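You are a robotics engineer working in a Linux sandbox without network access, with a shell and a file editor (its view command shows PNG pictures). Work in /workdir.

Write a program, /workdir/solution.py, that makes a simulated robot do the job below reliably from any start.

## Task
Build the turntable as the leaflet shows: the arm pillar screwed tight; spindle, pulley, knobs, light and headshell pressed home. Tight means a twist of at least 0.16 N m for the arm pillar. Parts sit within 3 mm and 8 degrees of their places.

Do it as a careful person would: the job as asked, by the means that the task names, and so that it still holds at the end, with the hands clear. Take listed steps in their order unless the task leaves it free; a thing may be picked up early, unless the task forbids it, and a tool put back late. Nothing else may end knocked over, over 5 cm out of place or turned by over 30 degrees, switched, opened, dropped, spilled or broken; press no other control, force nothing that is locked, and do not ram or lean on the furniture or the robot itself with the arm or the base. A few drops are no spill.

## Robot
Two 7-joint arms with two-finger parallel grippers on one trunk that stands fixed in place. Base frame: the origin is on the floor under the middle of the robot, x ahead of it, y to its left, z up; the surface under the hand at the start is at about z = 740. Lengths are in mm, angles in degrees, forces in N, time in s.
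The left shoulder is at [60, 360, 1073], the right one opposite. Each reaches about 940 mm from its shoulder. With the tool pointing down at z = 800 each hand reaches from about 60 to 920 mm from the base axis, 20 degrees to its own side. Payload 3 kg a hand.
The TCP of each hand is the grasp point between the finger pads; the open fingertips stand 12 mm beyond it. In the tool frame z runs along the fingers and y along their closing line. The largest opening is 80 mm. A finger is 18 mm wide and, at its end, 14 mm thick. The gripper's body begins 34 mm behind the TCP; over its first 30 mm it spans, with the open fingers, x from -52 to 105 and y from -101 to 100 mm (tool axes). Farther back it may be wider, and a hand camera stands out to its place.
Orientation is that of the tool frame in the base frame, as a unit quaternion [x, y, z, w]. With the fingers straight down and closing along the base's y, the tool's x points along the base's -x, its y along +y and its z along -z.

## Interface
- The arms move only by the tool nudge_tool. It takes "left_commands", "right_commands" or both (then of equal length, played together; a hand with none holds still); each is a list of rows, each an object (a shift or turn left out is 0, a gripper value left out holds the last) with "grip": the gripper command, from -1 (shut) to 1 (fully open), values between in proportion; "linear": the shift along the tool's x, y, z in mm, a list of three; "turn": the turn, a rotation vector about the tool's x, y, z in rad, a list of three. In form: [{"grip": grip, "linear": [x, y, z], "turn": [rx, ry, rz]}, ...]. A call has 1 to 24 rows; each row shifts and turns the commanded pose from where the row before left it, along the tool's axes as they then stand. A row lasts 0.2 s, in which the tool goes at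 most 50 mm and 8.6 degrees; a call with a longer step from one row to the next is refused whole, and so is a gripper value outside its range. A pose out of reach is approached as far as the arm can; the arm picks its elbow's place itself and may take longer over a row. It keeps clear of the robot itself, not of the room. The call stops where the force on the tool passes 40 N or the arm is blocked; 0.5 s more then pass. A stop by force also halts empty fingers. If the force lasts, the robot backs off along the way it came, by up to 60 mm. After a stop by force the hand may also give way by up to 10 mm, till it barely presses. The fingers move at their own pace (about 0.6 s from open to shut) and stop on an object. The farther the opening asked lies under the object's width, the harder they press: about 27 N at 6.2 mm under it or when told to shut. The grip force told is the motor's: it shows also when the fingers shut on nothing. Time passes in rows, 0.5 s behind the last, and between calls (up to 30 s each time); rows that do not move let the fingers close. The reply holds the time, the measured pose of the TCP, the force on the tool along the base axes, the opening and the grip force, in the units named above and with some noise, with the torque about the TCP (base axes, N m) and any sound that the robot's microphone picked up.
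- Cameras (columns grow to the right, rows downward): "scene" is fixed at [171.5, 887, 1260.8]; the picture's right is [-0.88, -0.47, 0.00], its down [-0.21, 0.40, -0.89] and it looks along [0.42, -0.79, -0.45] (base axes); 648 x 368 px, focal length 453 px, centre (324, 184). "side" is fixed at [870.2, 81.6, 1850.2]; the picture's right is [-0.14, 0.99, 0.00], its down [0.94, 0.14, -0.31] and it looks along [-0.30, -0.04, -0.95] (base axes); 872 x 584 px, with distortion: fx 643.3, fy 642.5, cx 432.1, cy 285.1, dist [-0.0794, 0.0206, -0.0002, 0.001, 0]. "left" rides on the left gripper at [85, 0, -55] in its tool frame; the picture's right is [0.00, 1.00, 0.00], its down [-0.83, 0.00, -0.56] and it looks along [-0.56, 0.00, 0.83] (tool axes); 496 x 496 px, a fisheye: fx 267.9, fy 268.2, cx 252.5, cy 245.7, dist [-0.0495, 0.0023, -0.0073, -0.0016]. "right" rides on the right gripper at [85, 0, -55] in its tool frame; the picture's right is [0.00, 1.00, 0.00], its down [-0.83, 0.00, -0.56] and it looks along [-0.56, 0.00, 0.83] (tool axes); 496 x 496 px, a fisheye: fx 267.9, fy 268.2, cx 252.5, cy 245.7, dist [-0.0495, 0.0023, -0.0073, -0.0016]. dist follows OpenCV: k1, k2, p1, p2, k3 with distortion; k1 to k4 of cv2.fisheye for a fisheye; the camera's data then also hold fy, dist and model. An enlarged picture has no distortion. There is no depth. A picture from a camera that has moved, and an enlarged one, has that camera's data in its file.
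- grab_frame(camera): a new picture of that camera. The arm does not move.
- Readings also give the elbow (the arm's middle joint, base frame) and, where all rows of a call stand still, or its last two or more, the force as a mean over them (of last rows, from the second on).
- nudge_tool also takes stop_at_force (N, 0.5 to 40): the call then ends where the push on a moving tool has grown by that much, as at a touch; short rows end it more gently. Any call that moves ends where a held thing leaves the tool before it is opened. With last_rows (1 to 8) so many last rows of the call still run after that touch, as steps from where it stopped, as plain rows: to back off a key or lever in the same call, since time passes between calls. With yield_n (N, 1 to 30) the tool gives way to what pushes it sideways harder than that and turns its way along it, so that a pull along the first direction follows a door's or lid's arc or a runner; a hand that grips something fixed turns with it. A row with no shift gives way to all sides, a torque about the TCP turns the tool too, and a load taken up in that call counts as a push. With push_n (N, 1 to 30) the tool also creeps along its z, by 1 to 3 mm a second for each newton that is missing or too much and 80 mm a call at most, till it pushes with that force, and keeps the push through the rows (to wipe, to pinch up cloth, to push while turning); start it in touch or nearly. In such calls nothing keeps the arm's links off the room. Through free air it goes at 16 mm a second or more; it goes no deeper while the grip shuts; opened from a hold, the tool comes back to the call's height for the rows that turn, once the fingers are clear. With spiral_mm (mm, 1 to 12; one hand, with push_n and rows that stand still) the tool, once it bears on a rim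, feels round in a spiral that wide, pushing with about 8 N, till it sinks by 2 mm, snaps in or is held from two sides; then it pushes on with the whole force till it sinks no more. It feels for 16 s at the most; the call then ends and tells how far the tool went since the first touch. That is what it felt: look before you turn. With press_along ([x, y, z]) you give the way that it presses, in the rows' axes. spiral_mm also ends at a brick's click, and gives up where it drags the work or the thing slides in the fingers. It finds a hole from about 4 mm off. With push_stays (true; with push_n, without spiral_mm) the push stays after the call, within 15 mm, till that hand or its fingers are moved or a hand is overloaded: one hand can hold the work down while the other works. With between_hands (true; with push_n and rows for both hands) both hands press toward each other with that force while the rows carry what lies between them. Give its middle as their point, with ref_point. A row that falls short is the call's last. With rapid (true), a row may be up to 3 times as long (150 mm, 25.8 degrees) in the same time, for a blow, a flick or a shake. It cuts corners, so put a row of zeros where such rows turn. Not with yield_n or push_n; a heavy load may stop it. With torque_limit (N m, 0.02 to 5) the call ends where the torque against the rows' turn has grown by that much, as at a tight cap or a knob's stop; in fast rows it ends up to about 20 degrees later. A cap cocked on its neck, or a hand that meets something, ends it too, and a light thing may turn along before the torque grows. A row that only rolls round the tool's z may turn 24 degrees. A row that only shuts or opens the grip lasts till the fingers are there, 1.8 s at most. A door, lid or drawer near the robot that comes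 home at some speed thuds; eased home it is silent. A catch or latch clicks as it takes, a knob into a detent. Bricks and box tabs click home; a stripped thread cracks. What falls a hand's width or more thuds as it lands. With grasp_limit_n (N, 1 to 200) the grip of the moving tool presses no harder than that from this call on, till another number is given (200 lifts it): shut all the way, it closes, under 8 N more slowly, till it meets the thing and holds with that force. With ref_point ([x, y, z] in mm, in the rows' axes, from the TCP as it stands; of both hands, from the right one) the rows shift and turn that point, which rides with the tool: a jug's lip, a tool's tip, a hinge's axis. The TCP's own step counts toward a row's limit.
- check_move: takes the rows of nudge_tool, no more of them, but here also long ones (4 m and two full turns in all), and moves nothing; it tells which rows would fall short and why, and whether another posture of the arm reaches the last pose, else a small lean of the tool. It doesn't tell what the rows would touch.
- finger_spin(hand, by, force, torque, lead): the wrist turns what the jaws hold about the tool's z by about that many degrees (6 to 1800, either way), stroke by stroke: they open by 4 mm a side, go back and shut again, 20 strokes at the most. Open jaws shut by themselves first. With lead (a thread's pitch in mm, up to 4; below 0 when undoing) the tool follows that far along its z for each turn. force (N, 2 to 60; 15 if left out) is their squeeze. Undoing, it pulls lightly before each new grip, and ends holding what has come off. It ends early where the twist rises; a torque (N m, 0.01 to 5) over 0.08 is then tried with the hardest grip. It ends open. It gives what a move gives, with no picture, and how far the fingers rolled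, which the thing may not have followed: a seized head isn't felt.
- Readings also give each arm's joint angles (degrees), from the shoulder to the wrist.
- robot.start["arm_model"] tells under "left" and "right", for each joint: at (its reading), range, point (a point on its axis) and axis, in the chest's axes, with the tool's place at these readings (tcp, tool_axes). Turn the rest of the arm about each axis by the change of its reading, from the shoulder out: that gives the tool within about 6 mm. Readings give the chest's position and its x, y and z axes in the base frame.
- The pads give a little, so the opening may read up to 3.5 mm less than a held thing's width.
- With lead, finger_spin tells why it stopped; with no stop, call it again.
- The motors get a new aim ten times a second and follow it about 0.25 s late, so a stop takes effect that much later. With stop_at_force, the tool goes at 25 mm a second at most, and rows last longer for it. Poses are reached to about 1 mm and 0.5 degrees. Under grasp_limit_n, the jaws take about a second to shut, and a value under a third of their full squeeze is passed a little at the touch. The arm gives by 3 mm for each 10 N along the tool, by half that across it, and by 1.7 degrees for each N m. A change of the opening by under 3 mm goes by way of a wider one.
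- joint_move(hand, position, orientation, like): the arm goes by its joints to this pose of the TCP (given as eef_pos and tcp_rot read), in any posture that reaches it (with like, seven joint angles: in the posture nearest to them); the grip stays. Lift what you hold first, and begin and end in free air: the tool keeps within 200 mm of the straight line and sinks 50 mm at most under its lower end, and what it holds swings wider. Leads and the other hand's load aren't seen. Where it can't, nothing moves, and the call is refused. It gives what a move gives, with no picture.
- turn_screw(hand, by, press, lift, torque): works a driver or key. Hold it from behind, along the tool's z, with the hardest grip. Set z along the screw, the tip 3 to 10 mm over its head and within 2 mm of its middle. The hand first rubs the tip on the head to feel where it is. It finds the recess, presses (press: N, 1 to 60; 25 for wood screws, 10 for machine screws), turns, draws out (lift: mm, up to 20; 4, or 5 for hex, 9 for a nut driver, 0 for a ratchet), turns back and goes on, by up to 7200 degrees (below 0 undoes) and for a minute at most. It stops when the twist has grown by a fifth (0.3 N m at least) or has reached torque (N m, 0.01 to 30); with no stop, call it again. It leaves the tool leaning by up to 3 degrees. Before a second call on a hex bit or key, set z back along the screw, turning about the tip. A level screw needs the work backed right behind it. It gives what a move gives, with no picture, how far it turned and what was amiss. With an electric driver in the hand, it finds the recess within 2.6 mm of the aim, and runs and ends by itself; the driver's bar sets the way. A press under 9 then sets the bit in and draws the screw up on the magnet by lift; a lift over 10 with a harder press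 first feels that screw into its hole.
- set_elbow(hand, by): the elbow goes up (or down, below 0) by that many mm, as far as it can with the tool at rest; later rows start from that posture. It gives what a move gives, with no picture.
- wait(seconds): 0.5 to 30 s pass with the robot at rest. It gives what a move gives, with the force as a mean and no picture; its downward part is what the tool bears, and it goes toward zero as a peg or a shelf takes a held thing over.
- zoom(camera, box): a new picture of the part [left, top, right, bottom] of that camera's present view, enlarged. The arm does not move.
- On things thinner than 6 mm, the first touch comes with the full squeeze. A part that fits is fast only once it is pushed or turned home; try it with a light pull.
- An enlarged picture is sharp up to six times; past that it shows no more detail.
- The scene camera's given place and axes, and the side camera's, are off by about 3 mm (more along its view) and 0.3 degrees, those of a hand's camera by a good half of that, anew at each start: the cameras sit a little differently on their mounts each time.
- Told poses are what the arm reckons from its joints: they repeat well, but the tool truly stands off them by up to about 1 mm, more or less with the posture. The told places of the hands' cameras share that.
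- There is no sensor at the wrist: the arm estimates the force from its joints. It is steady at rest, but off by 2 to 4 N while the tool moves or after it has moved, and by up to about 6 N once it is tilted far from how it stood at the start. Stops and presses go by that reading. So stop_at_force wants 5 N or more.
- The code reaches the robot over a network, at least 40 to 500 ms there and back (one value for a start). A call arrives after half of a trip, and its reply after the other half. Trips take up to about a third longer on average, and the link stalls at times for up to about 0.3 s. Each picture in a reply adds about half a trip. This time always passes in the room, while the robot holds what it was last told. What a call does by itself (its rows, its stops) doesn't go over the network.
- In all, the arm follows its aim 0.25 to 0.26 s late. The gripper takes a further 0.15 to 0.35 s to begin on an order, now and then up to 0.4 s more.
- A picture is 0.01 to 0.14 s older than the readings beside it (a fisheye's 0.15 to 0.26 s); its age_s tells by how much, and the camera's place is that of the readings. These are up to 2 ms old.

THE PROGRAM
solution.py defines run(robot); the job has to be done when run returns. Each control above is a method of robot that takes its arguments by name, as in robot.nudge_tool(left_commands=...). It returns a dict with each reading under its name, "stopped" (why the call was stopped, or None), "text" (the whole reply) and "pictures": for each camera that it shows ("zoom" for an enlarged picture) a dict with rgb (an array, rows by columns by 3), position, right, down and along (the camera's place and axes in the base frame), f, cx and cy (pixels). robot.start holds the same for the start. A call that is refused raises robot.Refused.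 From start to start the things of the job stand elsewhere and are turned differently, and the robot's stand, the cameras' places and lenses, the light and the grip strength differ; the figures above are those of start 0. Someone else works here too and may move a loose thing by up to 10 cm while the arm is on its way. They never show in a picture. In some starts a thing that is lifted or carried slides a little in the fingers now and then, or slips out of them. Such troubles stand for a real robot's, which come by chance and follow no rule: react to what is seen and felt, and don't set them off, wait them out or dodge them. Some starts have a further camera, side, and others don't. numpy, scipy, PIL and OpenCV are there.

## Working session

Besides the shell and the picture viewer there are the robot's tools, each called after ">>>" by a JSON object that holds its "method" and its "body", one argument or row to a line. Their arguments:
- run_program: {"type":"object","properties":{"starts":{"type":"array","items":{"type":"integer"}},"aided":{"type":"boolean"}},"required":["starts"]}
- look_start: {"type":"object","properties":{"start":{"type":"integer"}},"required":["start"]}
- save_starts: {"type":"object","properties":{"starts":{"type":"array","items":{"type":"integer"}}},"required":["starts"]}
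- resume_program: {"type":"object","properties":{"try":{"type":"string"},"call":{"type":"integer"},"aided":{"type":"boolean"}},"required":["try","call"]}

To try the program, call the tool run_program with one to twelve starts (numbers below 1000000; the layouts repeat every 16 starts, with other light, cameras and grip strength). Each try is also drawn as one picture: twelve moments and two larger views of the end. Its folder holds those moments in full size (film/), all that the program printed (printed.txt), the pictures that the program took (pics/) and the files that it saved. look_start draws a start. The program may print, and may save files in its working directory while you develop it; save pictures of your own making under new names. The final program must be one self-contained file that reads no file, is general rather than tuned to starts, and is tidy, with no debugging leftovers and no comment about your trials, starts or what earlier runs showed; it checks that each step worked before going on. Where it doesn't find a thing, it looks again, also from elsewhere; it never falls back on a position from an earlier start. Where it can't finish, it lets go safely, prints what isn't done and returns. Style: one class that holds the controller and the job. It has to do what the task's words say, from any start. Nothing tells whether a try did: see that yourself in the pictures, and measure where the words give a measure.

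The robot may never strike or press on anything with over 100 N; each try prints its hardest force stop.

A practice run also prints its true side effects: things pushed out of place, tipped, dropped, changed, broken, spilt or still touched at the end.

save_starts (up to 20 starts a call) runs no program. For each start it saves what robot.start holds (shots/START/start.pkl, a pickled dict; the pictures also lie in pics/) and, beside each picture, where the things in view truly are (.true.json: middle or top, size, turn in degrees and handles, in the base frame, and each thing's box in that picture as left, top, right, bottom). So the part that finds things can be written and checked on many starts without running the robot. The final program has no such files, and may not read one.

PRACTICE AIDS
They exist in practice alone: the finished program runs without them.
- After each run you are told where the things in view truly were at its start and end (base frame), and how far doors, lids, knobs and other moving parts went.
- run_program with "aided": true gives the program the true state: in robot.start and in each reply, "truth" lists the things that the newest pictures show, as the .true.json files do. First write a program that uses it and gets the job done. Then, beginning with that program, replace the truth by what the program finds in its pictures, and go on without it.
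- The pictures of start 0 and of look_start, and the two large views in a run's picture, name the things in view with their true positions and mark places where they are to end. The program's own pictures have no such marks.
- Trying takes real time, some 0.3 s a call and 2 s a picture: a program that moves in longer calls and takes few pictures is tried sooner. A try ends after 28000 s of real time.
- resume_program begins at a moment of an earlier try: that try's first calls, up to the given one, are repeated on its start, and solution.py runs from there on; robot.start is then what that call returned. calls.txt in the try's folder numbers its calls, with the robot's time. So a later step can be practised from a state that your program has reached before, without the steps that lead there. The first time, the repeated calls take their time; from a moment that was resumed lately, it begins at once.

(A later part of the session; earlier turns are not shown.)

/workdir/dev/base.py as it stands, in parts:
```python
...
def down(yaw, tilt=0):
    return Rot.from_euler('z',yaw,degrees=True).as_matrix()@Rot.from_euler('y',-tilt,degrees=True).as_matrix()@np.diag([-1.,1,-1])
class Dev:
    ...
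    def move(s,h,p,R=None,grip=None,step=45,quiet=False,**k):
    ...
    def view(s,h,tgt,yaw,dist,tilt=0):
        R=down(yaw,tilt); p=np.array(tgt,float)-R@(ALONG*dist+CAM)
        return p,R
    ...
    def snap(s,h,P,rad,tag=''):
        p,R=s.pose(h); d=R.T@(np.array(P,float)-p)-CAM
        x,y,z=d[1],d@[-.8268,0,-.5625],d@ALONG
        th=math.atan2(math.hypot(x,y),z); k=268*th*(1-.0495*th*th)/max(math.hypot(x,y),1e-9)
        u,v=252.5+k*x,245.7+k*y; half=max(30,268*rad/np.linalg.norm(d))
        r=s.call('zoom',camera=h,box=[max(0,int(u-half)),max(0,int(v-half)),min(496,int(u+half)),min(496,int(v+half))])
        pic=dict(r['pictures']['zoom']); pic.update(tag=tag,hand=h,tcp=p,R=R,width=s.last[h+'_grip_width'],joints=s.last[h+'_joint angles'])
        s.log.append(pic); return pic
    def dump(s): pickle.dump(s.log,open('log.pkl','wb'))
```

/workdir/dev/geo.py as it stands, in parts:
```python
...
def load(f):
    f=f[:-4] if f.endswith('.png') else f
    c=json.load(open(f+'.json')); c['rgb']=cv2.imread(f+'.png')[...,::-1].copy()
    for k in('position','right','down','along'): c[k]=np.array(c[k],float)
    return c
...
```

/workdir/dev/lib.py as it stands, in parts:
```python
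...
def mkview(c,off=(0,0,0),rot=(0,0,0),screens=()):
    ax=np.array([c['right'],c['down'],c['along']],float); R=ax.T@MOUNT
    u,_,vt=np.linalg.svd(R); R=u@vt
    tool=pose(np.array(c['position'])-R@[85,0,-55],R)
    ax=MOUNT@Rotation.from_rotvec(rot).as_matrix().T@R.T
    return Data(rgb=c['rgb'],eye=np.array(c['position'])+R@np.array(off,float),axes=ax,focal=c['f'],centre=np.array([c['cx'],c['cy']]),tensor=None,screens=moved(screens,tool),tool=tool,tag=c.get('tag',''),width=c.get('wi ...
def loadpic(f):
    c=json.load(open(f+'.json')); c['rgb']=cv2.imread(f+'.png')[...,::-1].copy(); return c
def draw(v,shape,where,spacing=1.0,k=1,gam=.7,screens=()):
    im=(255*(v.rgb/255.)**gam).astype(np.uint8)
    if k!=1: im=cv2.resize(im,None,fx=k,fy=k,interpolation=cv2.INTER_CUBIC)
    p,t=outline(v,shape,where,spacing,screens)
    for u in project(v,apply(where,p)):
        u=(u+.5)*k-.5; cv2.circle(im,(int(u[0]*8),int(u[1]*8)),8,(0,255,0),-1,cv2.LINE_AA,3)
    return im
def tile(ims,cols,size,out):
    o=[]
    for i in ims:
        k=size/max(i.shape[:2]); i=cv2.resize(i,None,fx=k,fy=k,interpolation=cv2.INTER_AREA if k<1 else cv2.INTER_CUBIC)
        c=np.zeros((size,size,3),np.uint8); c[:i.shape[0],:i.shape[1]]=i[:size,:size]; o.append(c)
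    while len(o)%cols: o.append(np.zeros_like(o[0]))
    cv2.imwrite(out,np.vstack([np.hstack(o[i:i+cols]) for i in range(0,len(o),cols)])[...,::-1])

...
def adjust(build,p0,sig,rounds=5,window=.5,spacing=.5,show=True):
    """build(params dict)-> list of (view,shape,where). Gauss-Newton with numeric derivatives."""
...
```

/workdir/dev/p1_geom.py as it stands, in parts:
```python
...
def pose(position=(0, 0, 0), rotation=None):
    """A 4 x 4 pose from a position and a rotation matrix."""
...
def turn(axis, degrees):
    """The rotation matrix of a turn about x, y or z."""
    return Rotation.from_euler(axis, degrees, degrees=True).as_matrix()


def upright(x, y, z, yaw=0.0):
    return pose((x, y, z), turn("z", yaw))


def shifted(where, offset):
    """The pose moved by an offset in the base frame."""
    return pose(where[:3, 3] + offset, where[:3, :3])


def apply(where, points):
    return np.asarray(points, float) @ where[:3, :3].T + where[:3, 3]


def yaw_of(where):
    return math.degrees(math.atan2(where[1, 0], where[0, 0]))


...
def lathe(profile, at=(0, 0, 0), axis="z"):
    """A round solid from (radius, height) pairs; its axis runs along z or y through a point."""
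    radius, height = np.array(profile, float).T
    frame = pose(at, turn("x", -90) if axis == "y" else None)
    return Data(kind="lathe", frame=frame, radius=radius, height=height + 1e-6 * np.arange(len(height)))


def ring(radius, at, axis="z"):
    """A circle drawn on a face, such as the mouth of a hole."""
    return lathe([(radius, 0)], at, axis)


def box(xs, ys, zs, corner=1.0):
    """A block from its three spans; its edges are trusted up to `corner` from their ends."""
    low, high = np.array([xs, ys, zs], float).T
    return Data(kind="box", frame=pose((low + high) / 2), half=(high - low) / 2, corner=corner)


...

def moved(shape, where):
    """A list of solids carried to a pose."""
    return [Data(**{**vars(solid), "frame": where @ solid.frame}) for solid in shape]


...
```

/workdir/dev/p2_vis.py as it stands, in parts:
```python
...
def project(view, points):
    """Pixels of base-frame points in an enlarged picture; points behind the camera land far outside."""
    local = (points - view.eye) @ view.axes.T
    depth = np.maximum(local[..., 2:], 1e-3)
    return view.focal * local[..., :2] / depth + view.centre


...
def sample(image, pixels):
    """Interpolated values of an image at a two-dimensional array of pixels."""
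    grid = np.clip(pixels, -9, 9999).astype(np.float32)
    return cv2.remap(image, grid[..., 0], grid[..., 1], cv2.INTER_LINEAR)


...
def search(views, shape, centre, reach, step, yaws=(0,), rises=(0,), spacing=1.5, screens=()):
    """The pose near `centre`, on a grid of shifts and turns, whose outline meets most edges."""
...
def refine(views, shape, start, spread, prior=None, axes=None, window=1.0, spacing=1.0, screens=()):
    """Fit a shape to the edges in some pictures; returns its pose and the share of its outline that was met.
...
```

View /workdir/pics/m1.png

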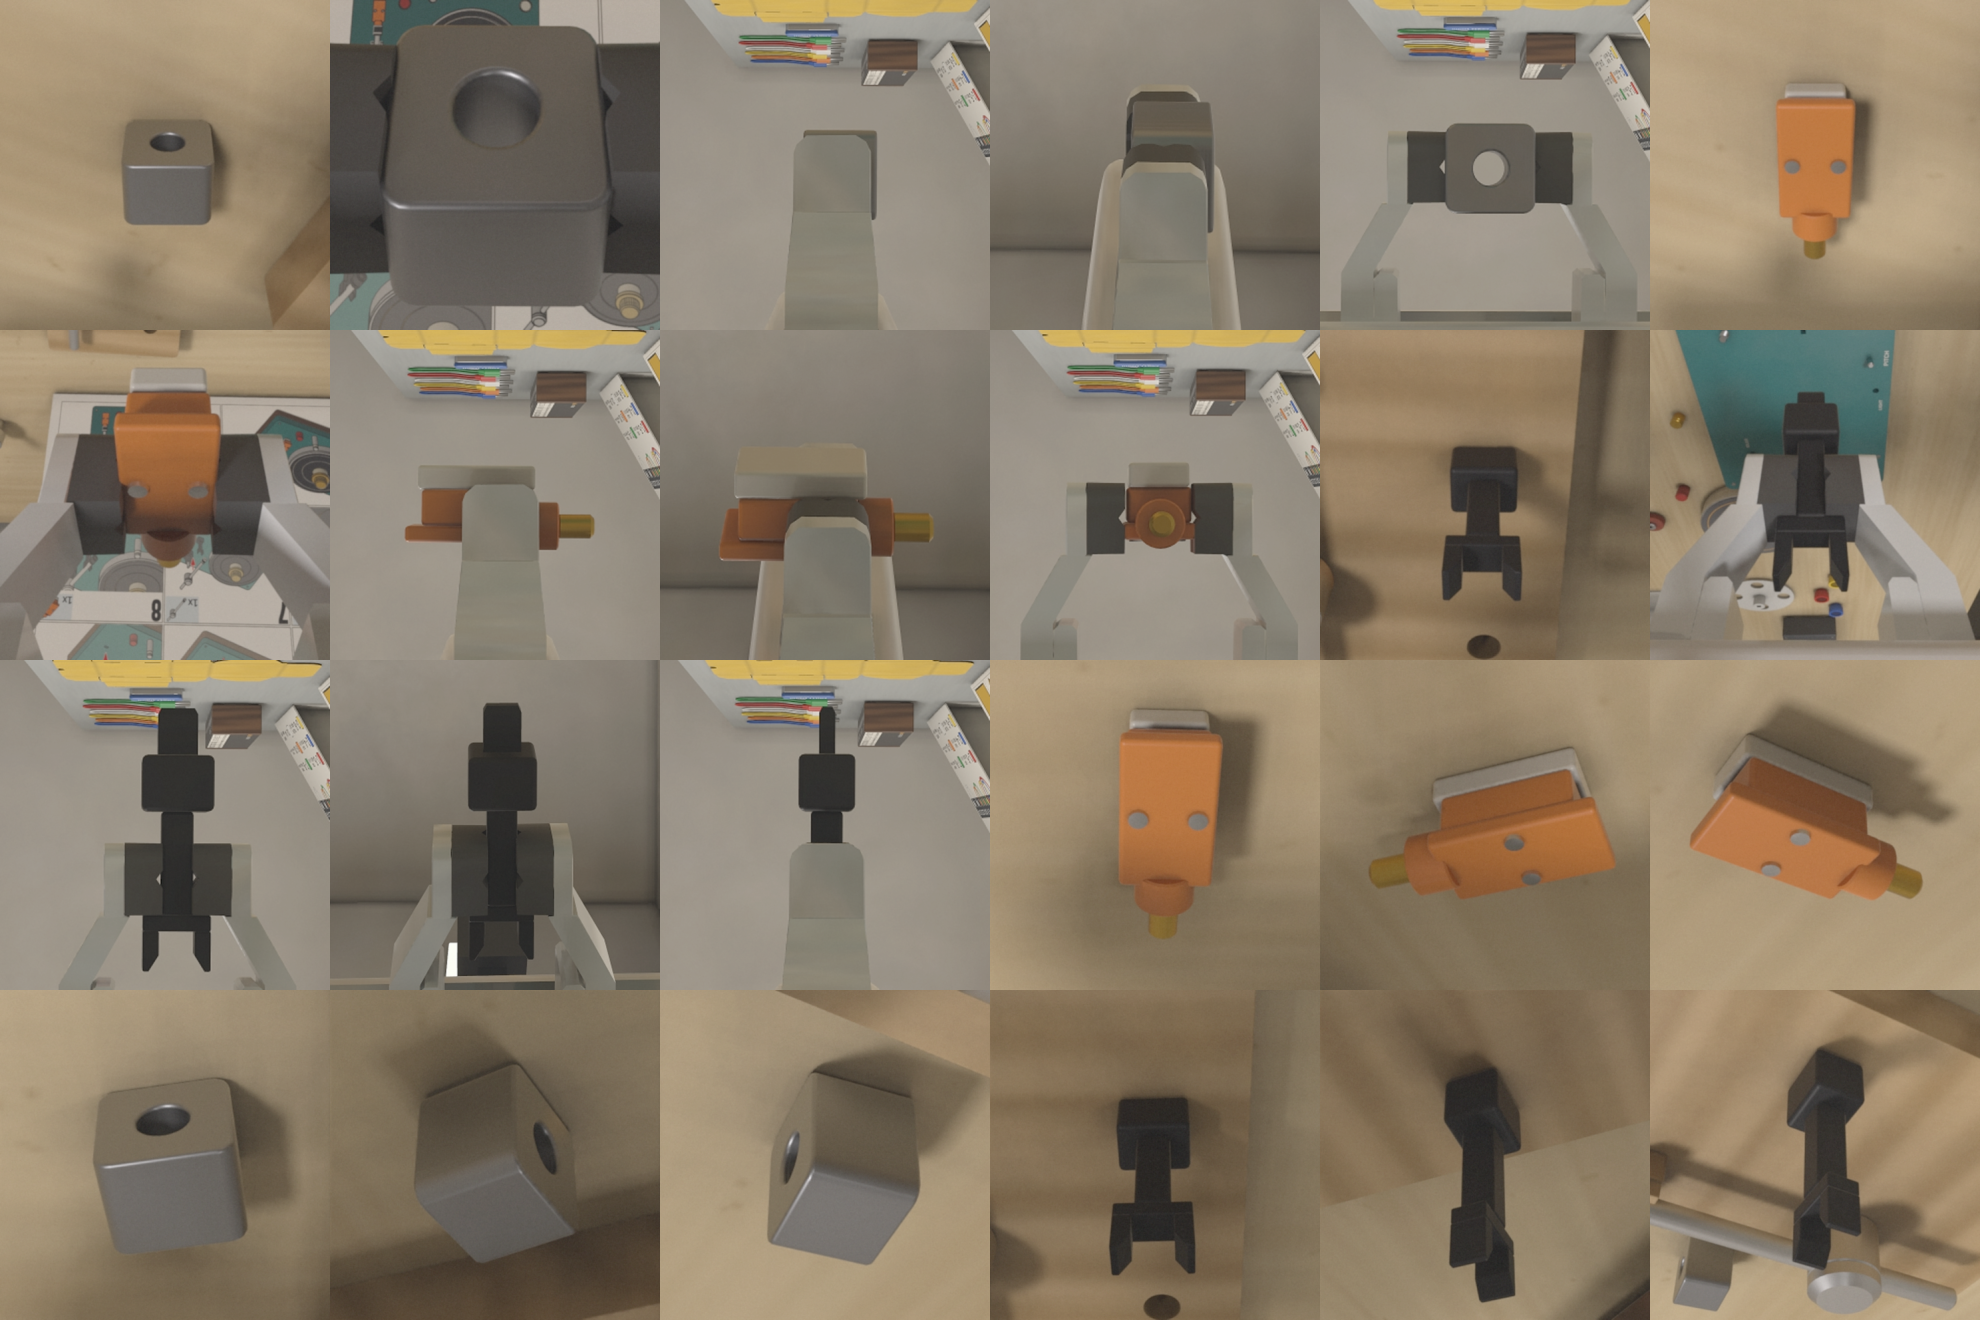

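```bash
cd /workdir; python3 - <<'E'
s=open('dev/p1_geom.py').read()
a=s.index('def box(xs'); b=s.index('def moved(')
new='''def box(xs, ys, zs, rounding=0.0, axis="z"):
    """A block from its three spans; its four edges along z or y may be rounded."""
    low, high = np.array([xs, ys, zs], float).T
    frame = pose((low + high) / 2, turn("x", -90) if axis == "y" else None)
    return Data(kind="box", frame=frame, half=np.abs((high - low) / 2 @ frame[:3, :3]), rounding=rounding)


def inside(solid, points, margin):
    """Which points lie deeper than the margin within a solid; a negative margin grows a block."""
    local = (points - solid.frame[:3, 3]) @ solid.frame[:3, :3]
    if solid.kind == "box":
        within = (np.abs(local) < solid.half - margin).all(-1)
        if solid.rounding:
            beyond = np.maximum(np.abs(local[..., :2]) - solid.half[:2] + solid.rounding, 0)
            within &= norm(beyond, axis=-1) < solid.rounding - margin
        return within
    radius = np.minimum(*(np.interp(local[..., 2] + step, solid.height, solid.radius, 0, 0)
                          for step in (-margin, margin)))
    return np.hypot(local[..., 0], local[..., 1]) < radius - margin


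def solid_edges(solid, eye, spacing):
    """Points and tangents along the creases of a solid and its outline as seen from the eye."""
    points, tangents = [np.zeros((0, 3))], [np.zeros((0, 3))]
    eye = apply(inv(solid.frame), eye)

    def line(start, end):
        length = norm(end - start)
        if length > 2:
            count = max(2, int((length - 1.5) / spacing))
            points.append(start + np.outer(np.linspace(0.75, length - 0.75, count) / length, end - start))
            tangents.append(np.tile((end - start) / length, (count, 1)))

    def arc(middle, radius, first, span):
        count = math.ceil(span * max(radius / spacing, 2))
        angle = first + span * (np.arange(count) + 0.5) / count
        points.append(middle + radius * np.c_[np.cos(angle), np.sin(angle), 0 * angle])
        tangents.append(np.c_[-np.sin(angle), np.cos(angle), 0 * angle])

    def grazing(middle, reach):
        x, y = (eye - middle)[:2]
        if abs(reach) >= math.hypot(x, y):
            return []
        angles = math.atan2(y, x) + np.array([-1, 1]) * math.acos(reach / math.hypot(x, y))
        return np.c_[np.cos(angles), np.sin(angles), (0, 0)]

    if solid.kind == "box":
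        radius, up = solid.rounding, solid.half * (0, 0, 1)
        signs = np.array([(1, 1, 0), (-1, 1, 0), (-1, -1, 0), (1, -1, 0), (1, 1, 0)])
        corners = signs * (solid.half - radius)
        for index, (corner, following) in enumerate(zip(corners, corners[1:])):
            for end in (up, -up):
                out = end + radius * (signs[index] + signs[index + 1]) / 2
                line(corner + out, following + out)
                if radius:
                    arc(corner + end, radius, index * np.pi / 2, np.pi / 2)
            for out in grazing(corner, radius) if radius else signs[[index]]:
                if (out * signs[index] >= 0).all():
                    line(corner + radius * out - up, corner + radius * out + up)
    else:
        for radius, height in zip(solid.radius, solid.height):
            arc((0, 0, height), radius, 0, 2 * np.pi)
        for r0, r1, z0, z1 in zip(solid.radius, solid.radius[1:], solid.height, solid.height[1:]):
            if z1 - z0 > 2:
                for out in grazing(0, r0 + (r1 - r0) * (eye[2] - z0) / (z1 - z0)):
                    line(r0 * out + (0, 0, z0), r1 * out + (0, 0, z1))
    return apply(solid.frame, np.vstack(points)), np.vstack(tangents) @ solid.frame[:3, :3].T


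'''
open('dev/p1_geom.py','w').write(s[:a]+new+s[b:])
E
cat >> dev/lib.py <<'E'
def fingers(w):
    return [box((-9,9),sorted((s*w/2,s*(w/2+14.5))),(-6,12)) for s in(-1,1)]+[box((-11,11),sorted((s*(w/2+8),s*(w/2+27))),(-36,-6)) for s in(-1,1)]+[box((-22,32),(-101,101),(-100,-35))]
OFF=pickle.load(open('/workdir/dev/camoff.pkl','rb'))
def nudge(w,p,k): return shifted(w,[p[f'_{k}{a}'] for a in range(3)])@pose((0,0,0),Rotation.from_rotvec([p[f'_{k}{a}'] for a in range(3,6)],degrees=True).as_matrix())
E
cat > /tmp/a.py <<'E'
exec(open('dev/lib.py').read())
import glob
L=pickle.load(open('runs/007_start11/log.pkl','rb'))
V={i:mkview(c,OFF['11'+c['hand']],screens=fingers(c['width'])) for i,c in enumerate(L) if i>=32}
W={i:mkview(loadpic(glob.glob(f'runs/004_start0/pics/{i:03d}_*.png')[0][:-4]),OFF['0right']) for i in(7,12,17,37,42,47,52,57,62)}
def head(p): return [box((-p['bw'],p['bw']),(p['b0'],p['b1']),(0,p['bz']),1),box((-p['cw'],p['cw']),(p['c0'],p['c1']),(p['bz'],p['pz'])),box((-p['pw'],p['pw']),(p['p0'],p['p1']),(p['pz'],p['pt']),1),
  lathe([(p['r'],p['k0']),(p['r'],p['k1']),(p['rp'],p['k1']),(p['rp'],p['e']-.8),(p['rp']-.8,p['e'])],(0,0,p['az']),'y')]+[ring(p['sr'],(s*p['sx'],p['sy'],p['pt']+.3)) for s in(-1,1)]
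H=dict(bw=7.5,b0=-20,b1=9,bz=5.5,cw=8,c0=-19,c1=8,pz=15,pw=9,p0=-23.5,p1=10.5,pt=19,r=6,k0=7,k1=14.5,rp=3,e=23.5,az=15,sr=1.9,sx=5.5,sy=-5)
def cw(p): return [box((-p['w'],p['w']),(-p['l'],p['l']),(0,p['h']),p['r'],'y')]+[ring(p['b'],(0,s*p['l'],p['h']/2),'y') for s in(-1,1)]
C=dict(w=11,l=9,h=22,r=3,b=4.6)
def rest(p): return [box((-p['tw'],p['tw']),(-p['td'],p['td']),(0,p['z1'])),box((-p['bw'],p['bw']),(-p['bd'],p['bd']),(p['z1'],p['z2']),1.2),box((-p['pw'],p['pw']),(-p['pw'],p['pw']),(p['z2'],p['z3'])),box((-p['fw'],p['fw']),(-p['fd'],p['fd']),(p['z3'],p['z4']))]+[box(sorted((s*p['g'],s*p['fo'])),(-p['fd'],p['fd']),(p['z4'],p['z5'])) for s in(-1,1)]
Rr=dict(tw=5,td=2,z1=12,bw=9,bd=7,z2=26,pw=4,z3=52,fw=8.5,fd=5,z4=56,g=4.8,fo=8.4,z5=65)
ims=[]
for f,P,c0,c11,ws,i0,gz in((head,H,(468,-278,740,-92),(549,-291,740,-70),(7,12,17),37,757),(cw,C,(653,-279,740,-81),(706,-259,740,-67),(37,42,47),32,754),(rest,Rr,(636,-158,748,-88),(646,-122,748,-93),(52,57,62),42,795)):
    sh=f(P); vs=[W[i] for i in ws]
    a=search(vs,sh,upright(*c0),3,.5,yaws=(-1,0,1),rises=(-1,0,1)); a,s=refine(vs,sh,a,(2,2,1,.01,.01,1)); print(np.round(a[:3,3],1),round(yaw_of(a),1),round(s,2))
    own=V[i0+1]; rel=inv(pose(V[i0].tool[:3,3]*(1,1,0)+(0,0,gz),V[i0].tool[:3,:3]))@upright(*c11)
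    items=[(v,a,'a') for v in vs]
    for j in(i0+1,i0+2,i0+4):
        held=own.tool if j<i0+4 else own.tool@pose((0,0,0),turn('z',0))
        if j==i0+4:
            held=pose(own.tool[:3,3],turn('z',90 if f is not rest else -88)@own.tool[:3,:3])
        v=V[j]
        if j>i0+1: v.screens=moved(fingers(L[i0+1]['width']),held)
        best=None
        for flip in((0,180) if j==i0+4 else (0,)):
            h0=held@pose((0,0,0),turn('z',flip))@rel
            h=search([v],sh,h0,3,.5,rises=np.arange(-3,3.1,.5)); h,s=refine([v],sh,h,(1,1,1,1,1,1),prior=h0)
            if best is None or s>best[1]: best=h,s
        items.append((v,best[0],f'h{j}')); print(j,round(best[1],2))
    P=dict(P); sig={'*':1}
    for v,w,k in items:
        for q in range(6): P[f'_{k}{q}']=0; sig[f'_{k}{q}']=.7
    build=lambda p:[(v,f(p),nudge(w,p,k)) for v,w,k in items]
    R=adjust(build,P,sig,window=1,rounds=6); ims+=[draw(*b) for b in build(R)]
tile(ims,6,330,'pics/m1.png')
E
time python3 /tmp/a.py
```

```text
[ 468.5 -278.4  740. ] -91.6 0.49
38 0.55
39 0.55
41 0.52
bw=7.60(0.05), b0=-20.01(0.26), b1=8.78(0.29), bz=5.92(0.06), cw=8.14(0.08), c0=-19.13(0.26), c1=7.98(0.59), pz=15.11(0.07), pw=8.89(0.03), p0=-23.20(0.26), p1=9.81(0.30), pt=18.71(0.07), r=5.98(0.04), k0=7.00(0.28), k1=14.56(0.26), rp=2.97(0.04), e=23.75(0.26), az=14.79(0.07), sr=2.31(0.10), sx=5.69(0.16), sy=-5.93(0.32)
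[ 655.  -279.7  740.4] -80.6 0.57
33 0.78
34 0.74
36 0.74
w=10.95(0.03), l=8.75(0.03), h=22.13(0.06), r=2.96(0.11), b=4.32(0.03)
[ 637.9 -159.   749.2] -89.1 0.29
43 0.63
44 0.4
46 0.49
tw=4.96(0.05), td=2.01(0.04), z1=12.15(0.18), bw=8.94(0.04), bd=6.97(0.04), z2=25.93(0.16), pw=3.86(0.04), z3=52.28(0.19), fw=8.43(0.07), fd=4.76(0.10), z4=56.33(0.19), g=4.54(0.06), fo=8.45(0.04), z5=65.34(0.21)
real	0m16.894s
user	0m18.129s
sys	0m0.237s
```

View /workdir/pics/m1.png

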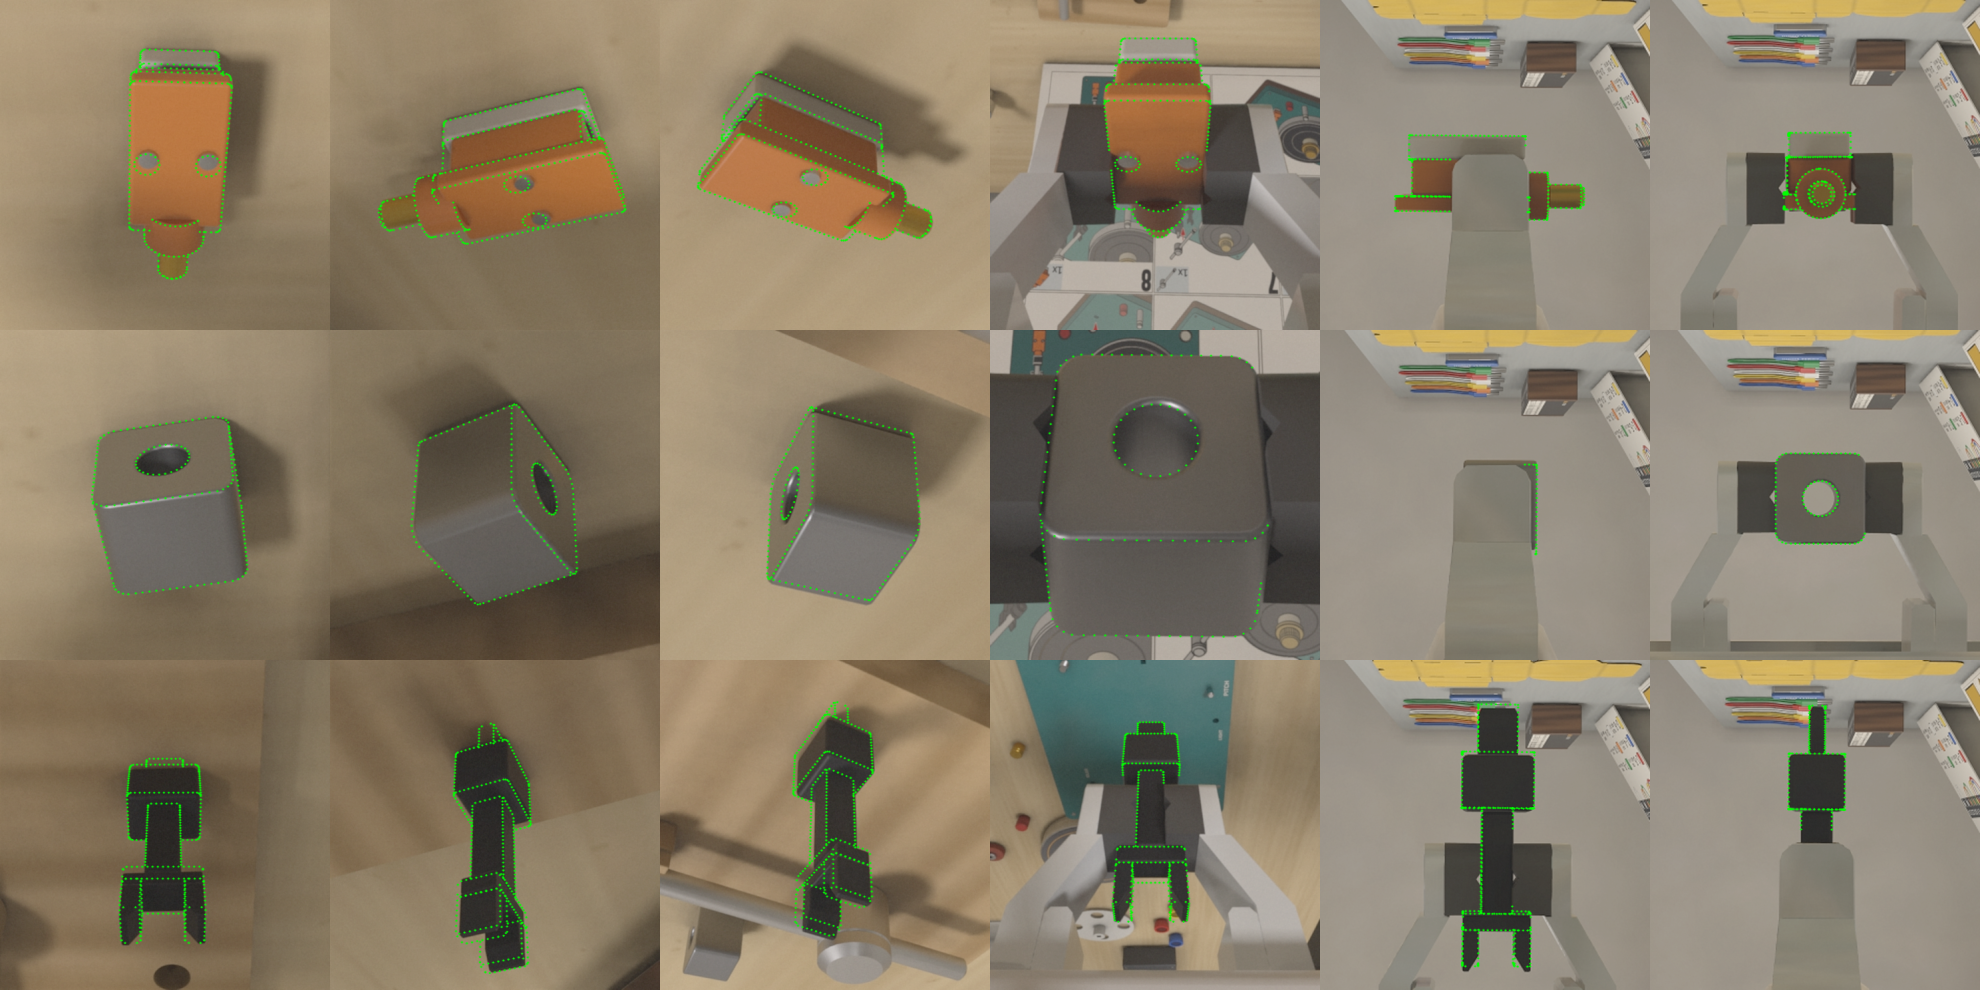

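```bash
cd /workdir; cat > /tmp/a.py <<'E'
exec(open('dev/lib.py').read())
L=pickle.load(open('runs/008_start6/log.pkl','rb'))
V=[mkview(c,OFF['6'+c['hand']],screens=fingers(c['width'])) for c in L]
def leaf(p):
    return moved([box((-p['w'],p['w']),(0,p['l']),(0,0))],pose((0,p['y0'],p['z0']),turn('x',p['a'])))
P=dict(w=210,l=297,y0=-96,z0=2,a=62)
w=upright(909,60,740,-90)
for q in range(6): P[f'_a{q}']=0
sig={'*':5,'_a1':.01,'_a2':.01,'_a3':.01,'_a4':.01,'_a5':.5,'_a0':2}
build=lambda p:[(V[i],leaf(p),nudge(w,p,'a')) for i in(2,3,5)]
R=adjust(build,P,sig,window=5,rounds=8,spacing=5); ims=[draw(*b,spacing=4) for b in build(R)]
def holder(p): return [box((-p['w'],p['w']),(-p['l'],p['l']),(0,p['h']),p['r']),ring(p['r1'],(p['x1'],p['y1'],p['h'])),ring(p['r2'],(p['x2'],p['y2'],p['h']))]
P=dict(w=55,l=100,h=20,r=6,r1=4,x1=-30,y1=-60,r2=5,x2=-30,y2=70)
w=upright(647,-146,740,-76)
from types import SimpleNamespace
for v,px in((V[6],(273,102)),(V[6],(323,328))):
    d=np.r_[(np.array(px)-v.centre)/v.focal,1]@v.axes; q=v.eye+d*(760-v.eye[2])/d[2]; print(apply(inv(w),q))
    if px[1]<200: P['x1'],P['y1']=apply(inv(w),q)[:2]
    else: P['x2'],P['y2']=apply(inv(w),q)[:2]
for q in range(6): P[f'_a{q}']=0
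sig={'*':2,'_a2':.5,'_a3':.01,'_a4':.01,'_a5':.5}
build=lambda p:[(V[i],holder(p),nudge(w,p,'a')) for i in(6,7,32)]
R=adjust(build,P,sig,window=2,rounds=8,spacing=1.5); ims+=[draw(*b,spacing=2) for b in build(R)]
tile(ims,3,600,'pics/m1.png')
E
time python3 /tmp/a.py
```

```text
w=211.94(0.03), l=300.72(0.04), y0=-98.30(1.83), z0=5.93(0.05), a=59.75(0.02)
[-29.14005511 -71.17293887  20.        ]
[-29.51370808  69.12755736  20.        ]
w=55.07(0.02), l=99.89(0.04), h=19.71(0.13), r=3.90(0.18), r1=3.72(0.08), x1=-29.95(0.12), y1=-70.14(0.11), r2=5.76(0.05), x2=-30.02(0.08), y2=69.97(0.08)
real	0m2.101s
user	0m2.202s
sys	0m0.084s
```

View /workdir/pics/m1.png

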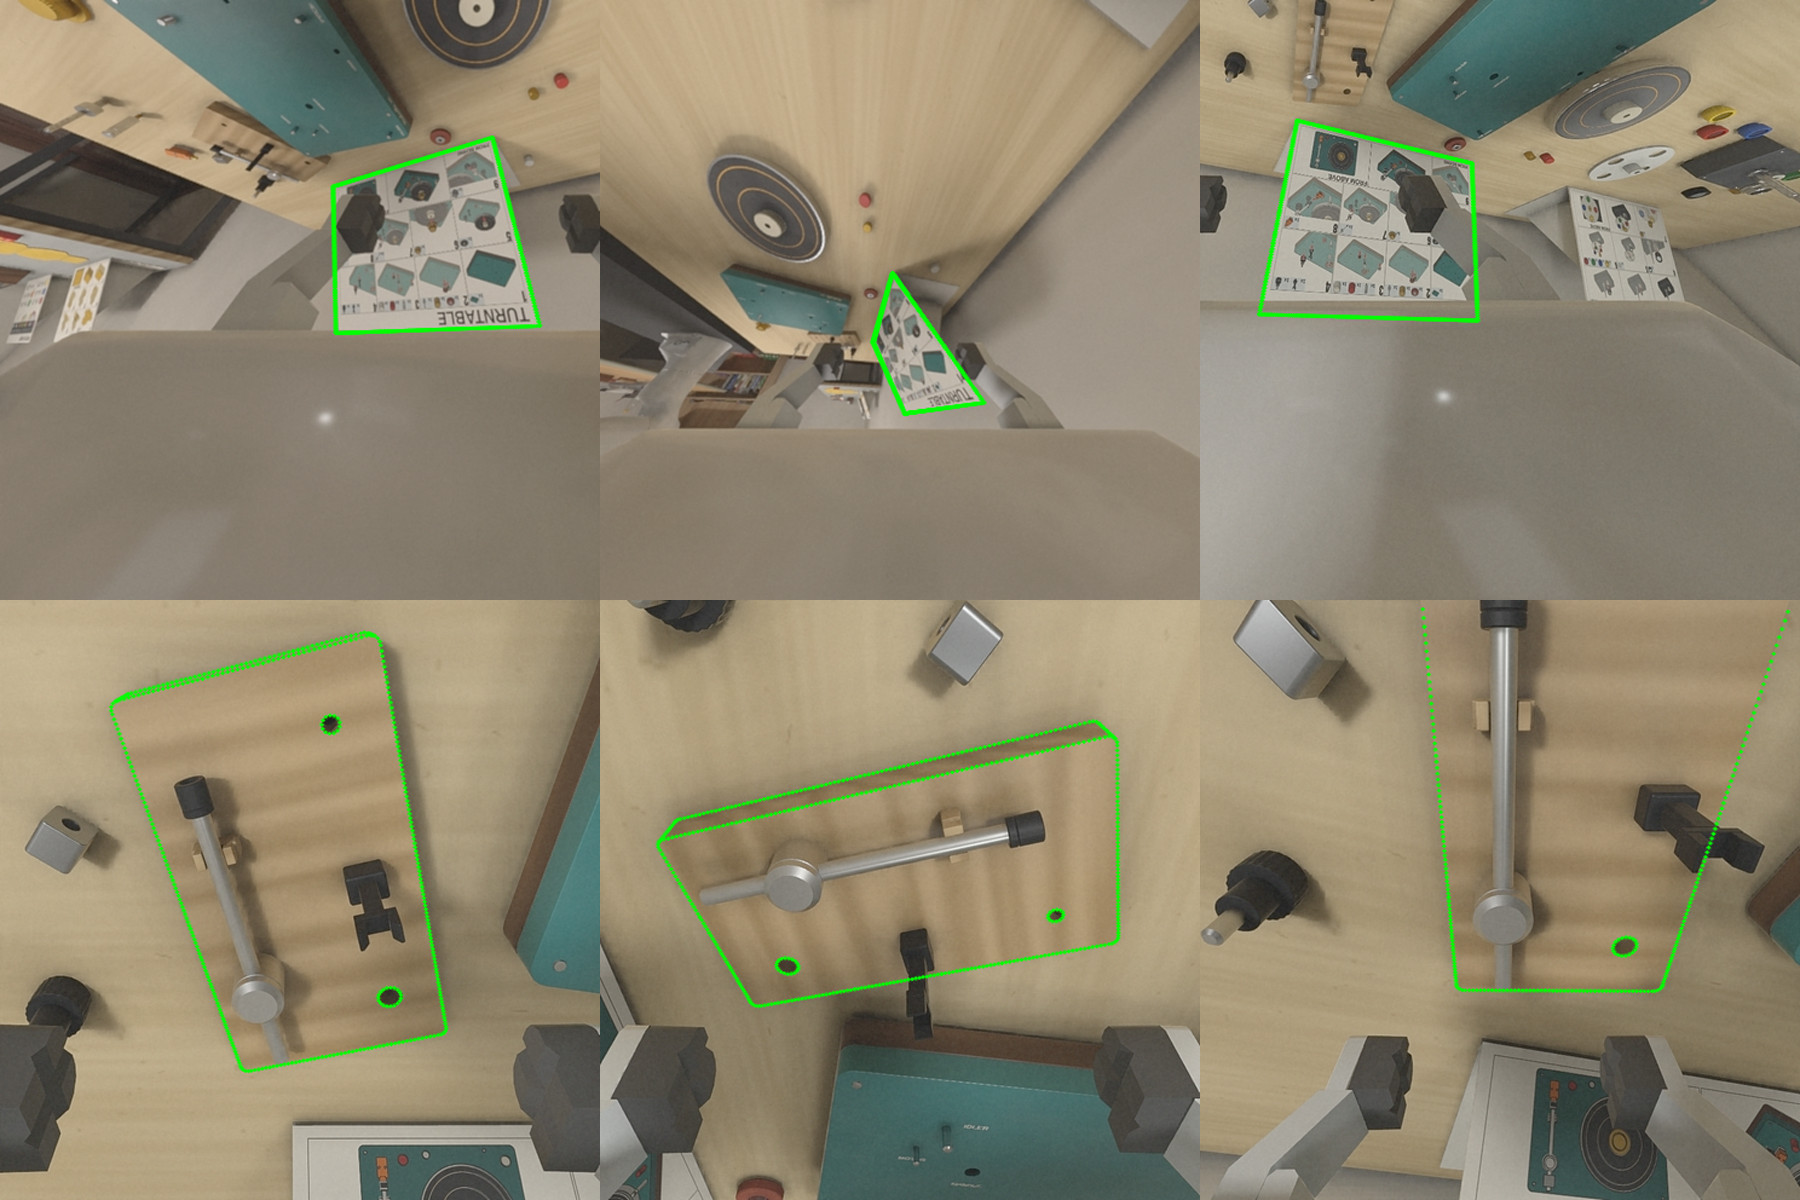

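```bash
cd /workdir; cat > /tmp/a.py <<'E'
exec(open('dev/lib.py').read())
import glob
for s in(0,5):
    S=pickle.load(open(f'shots/{s}/start.pkl','rb'))
    if s==0: print(S.keys()); print(S['arm_model']['left']); print({k:v for k,v in S['pictures']['left'].items() if k!='rgb'})
print([ (pickle.load(open(f'shots/{s}/start.pkl','rb'))['chest position']) for s in range(16)])
print(sorted(os.listdir('runs/002_start0/pics'))[:40:2],sorted(os.listdir('runs/003_start0/pics'))[:40:2], os.listdir('pics'))
E
python3 /tmp/a.py
```

```text
dict_keys(['stopped', 'text', 'time', 'left_eef_pos', 'left_tcp_rot', 'left_ft_force', 'left_moment', 'left_grip_width', 'left_gripper_force', 'left_joint angles', 'left_elbow', 'right_eef_pos', 'right_tcp_rot', 'right_ft_force', 'right_moment', 'right_grip_width', 'right_gripper_force', 'right_joint angles', 'right_elbow', 'chest position', 'chest axes', 'pictures', 'arm_model'])
{'at': [18.65, -9.12, 5.21, 126.61, 0.93, 62.4, 23.39], 'range': [[-164.0, 164.0], [-99.0, 99.0], [-164.0, 164.0], [6.0, 174.0], [-164.0, 164.0], [-33.0, 179.0], [-209.0, 119.0]], 'point': [[60.0, 360.0, 0.0], [60.0, 360.0, 0.0], [12.5, 376.0, 312.0], [87.0, 343.0, 325.0], [434.1, 191.5, 220.7], [434.1, 191.5, 220.7], [515.0, 156.6, 113.8]], 'axis': [[0.0, 0.0, -1.0], [0.3198, 0.9475, 0.0], [0.1502, -0.0507, -0.9874], [0.4035, 0.9149, 0.0144], [-0.814, 0.3518, 0.4622], [0.3967, 0.9179, 0.0001], [-0.0012, 0.0004, 1.0]], 'slides': [False, False, False, False, False, False, False], 'tcp': [515.1, 156.5, 13.8], 'tool_axes': [[-1.0, -0.0003, -0.0012], [-0.0003, 1.0, -0.0004], [0.0012, -0.0004, -1.0]]}
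{'position': array([ 429.7,  156.8, 1142.2]), 'right': array([-0.0012,  1.    , -0.0016]), 'down': array([0.8263, 0.0018, 0.5632]), 'along': array([ 5.632e-01, -7.000e-04, -8.263e-01]), 'f': 267.9, 'cx': 252.5, 'cy': 245.7, 'fy': 268.2, 'dist': array([-0.0495,  0.0023, -0.0073, -0.0016]), 'model': 'fisheye', 'age_s': 0.168}
[[0.1, -0.0, 1073.0], [-0.0, -0.1, 1072.9], [0.0, 0.0, 1073.0], [0.2, 0.1, 1073.0], [-0.1, -0.1, 1073.0], [-0.0, 0.2, 1072.8], [-0.1, -0.2, 1073.0], [-0.0, -0.1, 1072.9], [-0.2, -0.1, 1073.0], [-0.0, -0.0, 1072.8], [0.1, -0.0, 1073.0], [-0.1, -0.0, 1072.9], [0.0, 0.1, 1073.1], [0.0, -0.1, 1072.9], [-0.0, -0.1, 1072.9], [0.0, -0.1, 1073.0]]
['000_left.json', '000_right.json', '000_scene.json', '000_side.json', '001_zoom.json', '002_zoom.json'] ['000_left.json', '000_right.json', '000_scene.json', '000_side.json', '001_zoom.json', '002_zoom.json', '003_zoom.json', '004_zoom.json', '005_zoom.json', '006_zoom.json'] ['m2.png', 'ov8.png', 'leaf.png', 'm1.png', 'ov0.png']
```

```bash
cd /workdir; cat > /tmp/a.py <<'E'
exec(open('dev/lib.py').read())
ims=[]
for i in range(1,7):
    c=loadpic(f'runs/003_start0/pics/{i:03d}_zoom'); ims.append(c['rgb'])
tile(ims,3,600,'pics/m1.png')
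E
python3 /tmp/a.py
```

```text
(no output)
```

View /workdir/pics/m1.png

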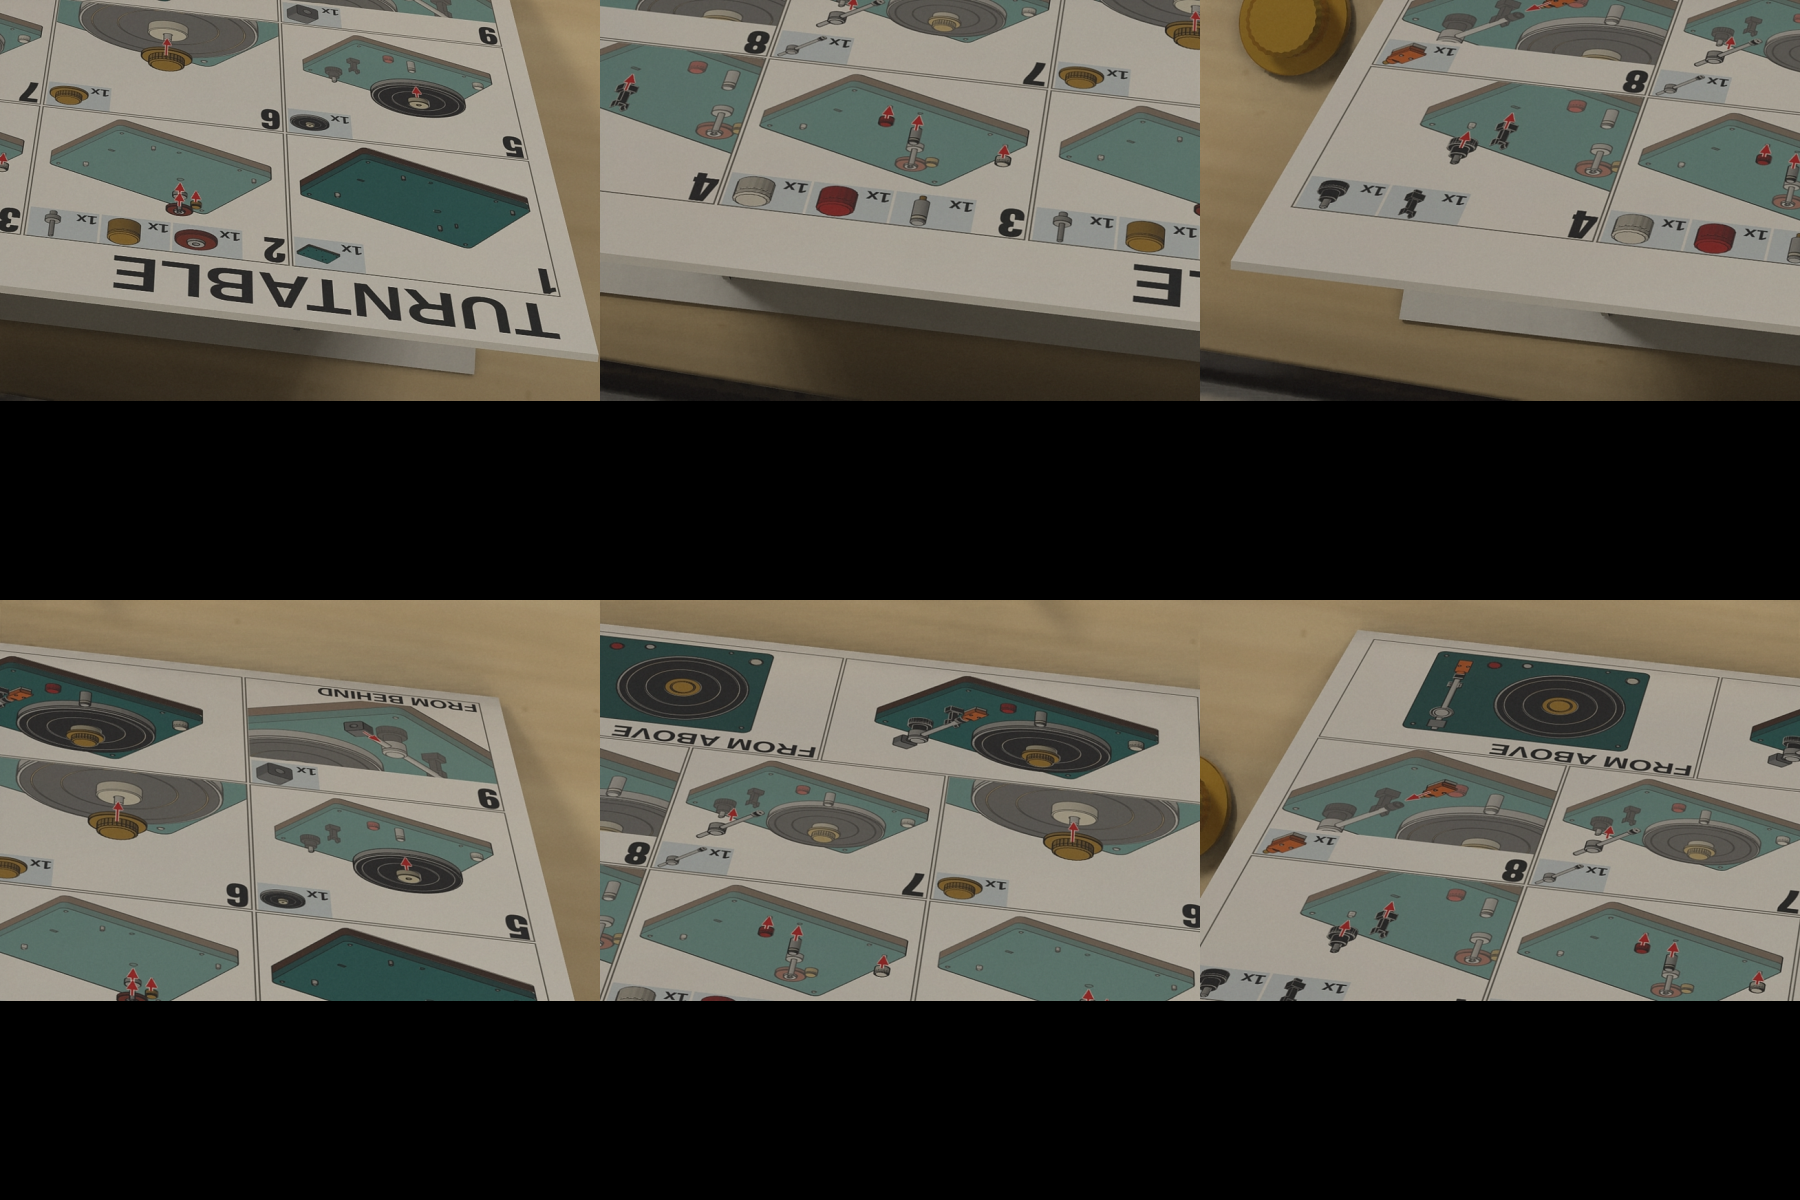

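```bash
cd /workdir; cat > dev/t6.py <<'E'
def run(robot):
    d=Dev(robot)
    W=np.array([909,60,740.])
    def at(x,s): return W+np.array([-98+s*.5,-x,5+s*.866])
    d.move('left',[500,400,1050],down(0),quiet=True)
    for tag,x,s,rs in(('top',140,48,(55,)),('top',175,62,(18,)),('top',175,30,(18,)),('fin',0,45,(60,)),('nine',-140,45,(55,))):
        h='right'
        p,R=d.view(h,at(x,s),0,200,25); d.move(h,p,R,quiet=True)
        for r in rs: d.snap(h,at(x,s),r,tag)
    d.dump()
E
cat dev/base.py dev/t6.py > solution.py
```

```text
(no output)
```

>>> {"method": "run_program", "body": {
  "starts": [6]
}}

```text
start 6: the program ran to its end; ended at 11 s after 11 calls; force stops 0; side effects: none; picture: runs/009_start6/film.png
truly, at the start (base frame, mm): turntable plinth middle [561.0, 80.0, 769.0], turned 171.0 degrees; idler wheel middle [768.0, 182.0, 747.0], turned -32.0 degrees; platter middle [585.0, 341.0, 760.0], turned 70.0 degrees; record weight middle [375.0, -113.0, 751.0], turned -83.0 degrees; arm rest middle [639.0, -117.0, 781.0], turned -76.0 degrees; tonearm middle [663.0, -173.0, 773.0], turned -76.0 degrees; counterweight middle [625.0, -255.0, 751.0], turned -126.0 degrees; spindle middle [459.0, -289.0, 776.0], turned -174.0 degrees; motor pulley middle [744.0, 368.0, 748.0], turned 56.0 degrees; arm pillar middle [723.0, -274.0, 766.0], turned 16.0 degrees; headshell middle [584.0, -315.0, 750.0], turned -58.0 degrees; stylus light middle [498.0, -277.0, 765.0], turned 116.0 degrees; volume knob middle [907.0, 315.0, 749.0], turned 79.0 degrees; pitch knob middle [737.0, 411.0, 749.0], turned -82.0 degrees; turntable parts holder middle [647.0, -146.0, 757.0], turned -76.0 degrees; leaflet middle [909.0, 60.0, 873.0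], turned -90.0 degrees
truly, at the end (base frame, mm): turntable plinth middle [561.0, 80.0, 769.0], turned 171.0 degrees; idler wheel middle [768.0, 182.0, 747.0], turned -32.0 degrees; platter middle [585.0, 341.0, 760.0], turned 70.0 degrees; record weight middle [375.0, -113.0, 751.0], turned -83.0 degrees; arm rest middle [639.0, -117.0, 781.0], turned -76.0 degrees; tonearm middle [663.0, -173.0, 773.0], turned -76.0 degrees; counterweight middle [625.0, -255.0, 751.0], turned -126.0 degrees; spindle middle [459.0, -289.0, 776.0], turned -174.0 degrees; motor pulley middle [744.0, 368.0, 748.0], turned 56.0 degrees; arm pillar middle [723.0, -274.0, 766.0], turned 16.0 degrees; headshell middle [584.0, -315.0, 750.0], turned -58.0 degrees; stylus light middle [498.0, -277.0, 765.0], turned 116.0 degrees; volume knob middle [907.0, 315.0, 749.0], turned 79.0 degrees; pitch knob middle [737.0, 411.0, 749.0], turned -82.0 degrees; leaflet middle [909.0, 60.0, 873.0], turned -90.0 degrees; yellow filter middle [535.0, 555.0, 748.0], turned -90.0 degrees
```

```bash
cd /workdir; cat > /tmp/a.py <<'E'
exec(open('dev/lib.py').read())
L=pickle.load(open('runs/009_start6/log.pkl','rb'))
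ims=[]
# rectify onto the sheet
W=np.array([909,60,740.])
def at(x,s): return W+np.stack([-98+s*.5,-x,5+s*.866],-1)
for c,(x0,s0,r) in zip(L,((140,48,55),(175,62,18),(175,30,18),(0,45,60),(-140,45,55))):
    v=mkview(c,OFF['6right']); X,S=np.meshgrid(np.linspace(x0-r,x0+r,900),np.linspace(s0+r,s0-r,900))
    ims.append(sample(v.rgb,project(v,at(X,S))))
cv2.imwrite('pics/top.png',ims[0][...,::-1])
tile([ims[0],ims[1],ims[3],ims[4]],2,900,'pics/m1.png')
E
python3 /tmp/a.py
```

```text
(no output)
```

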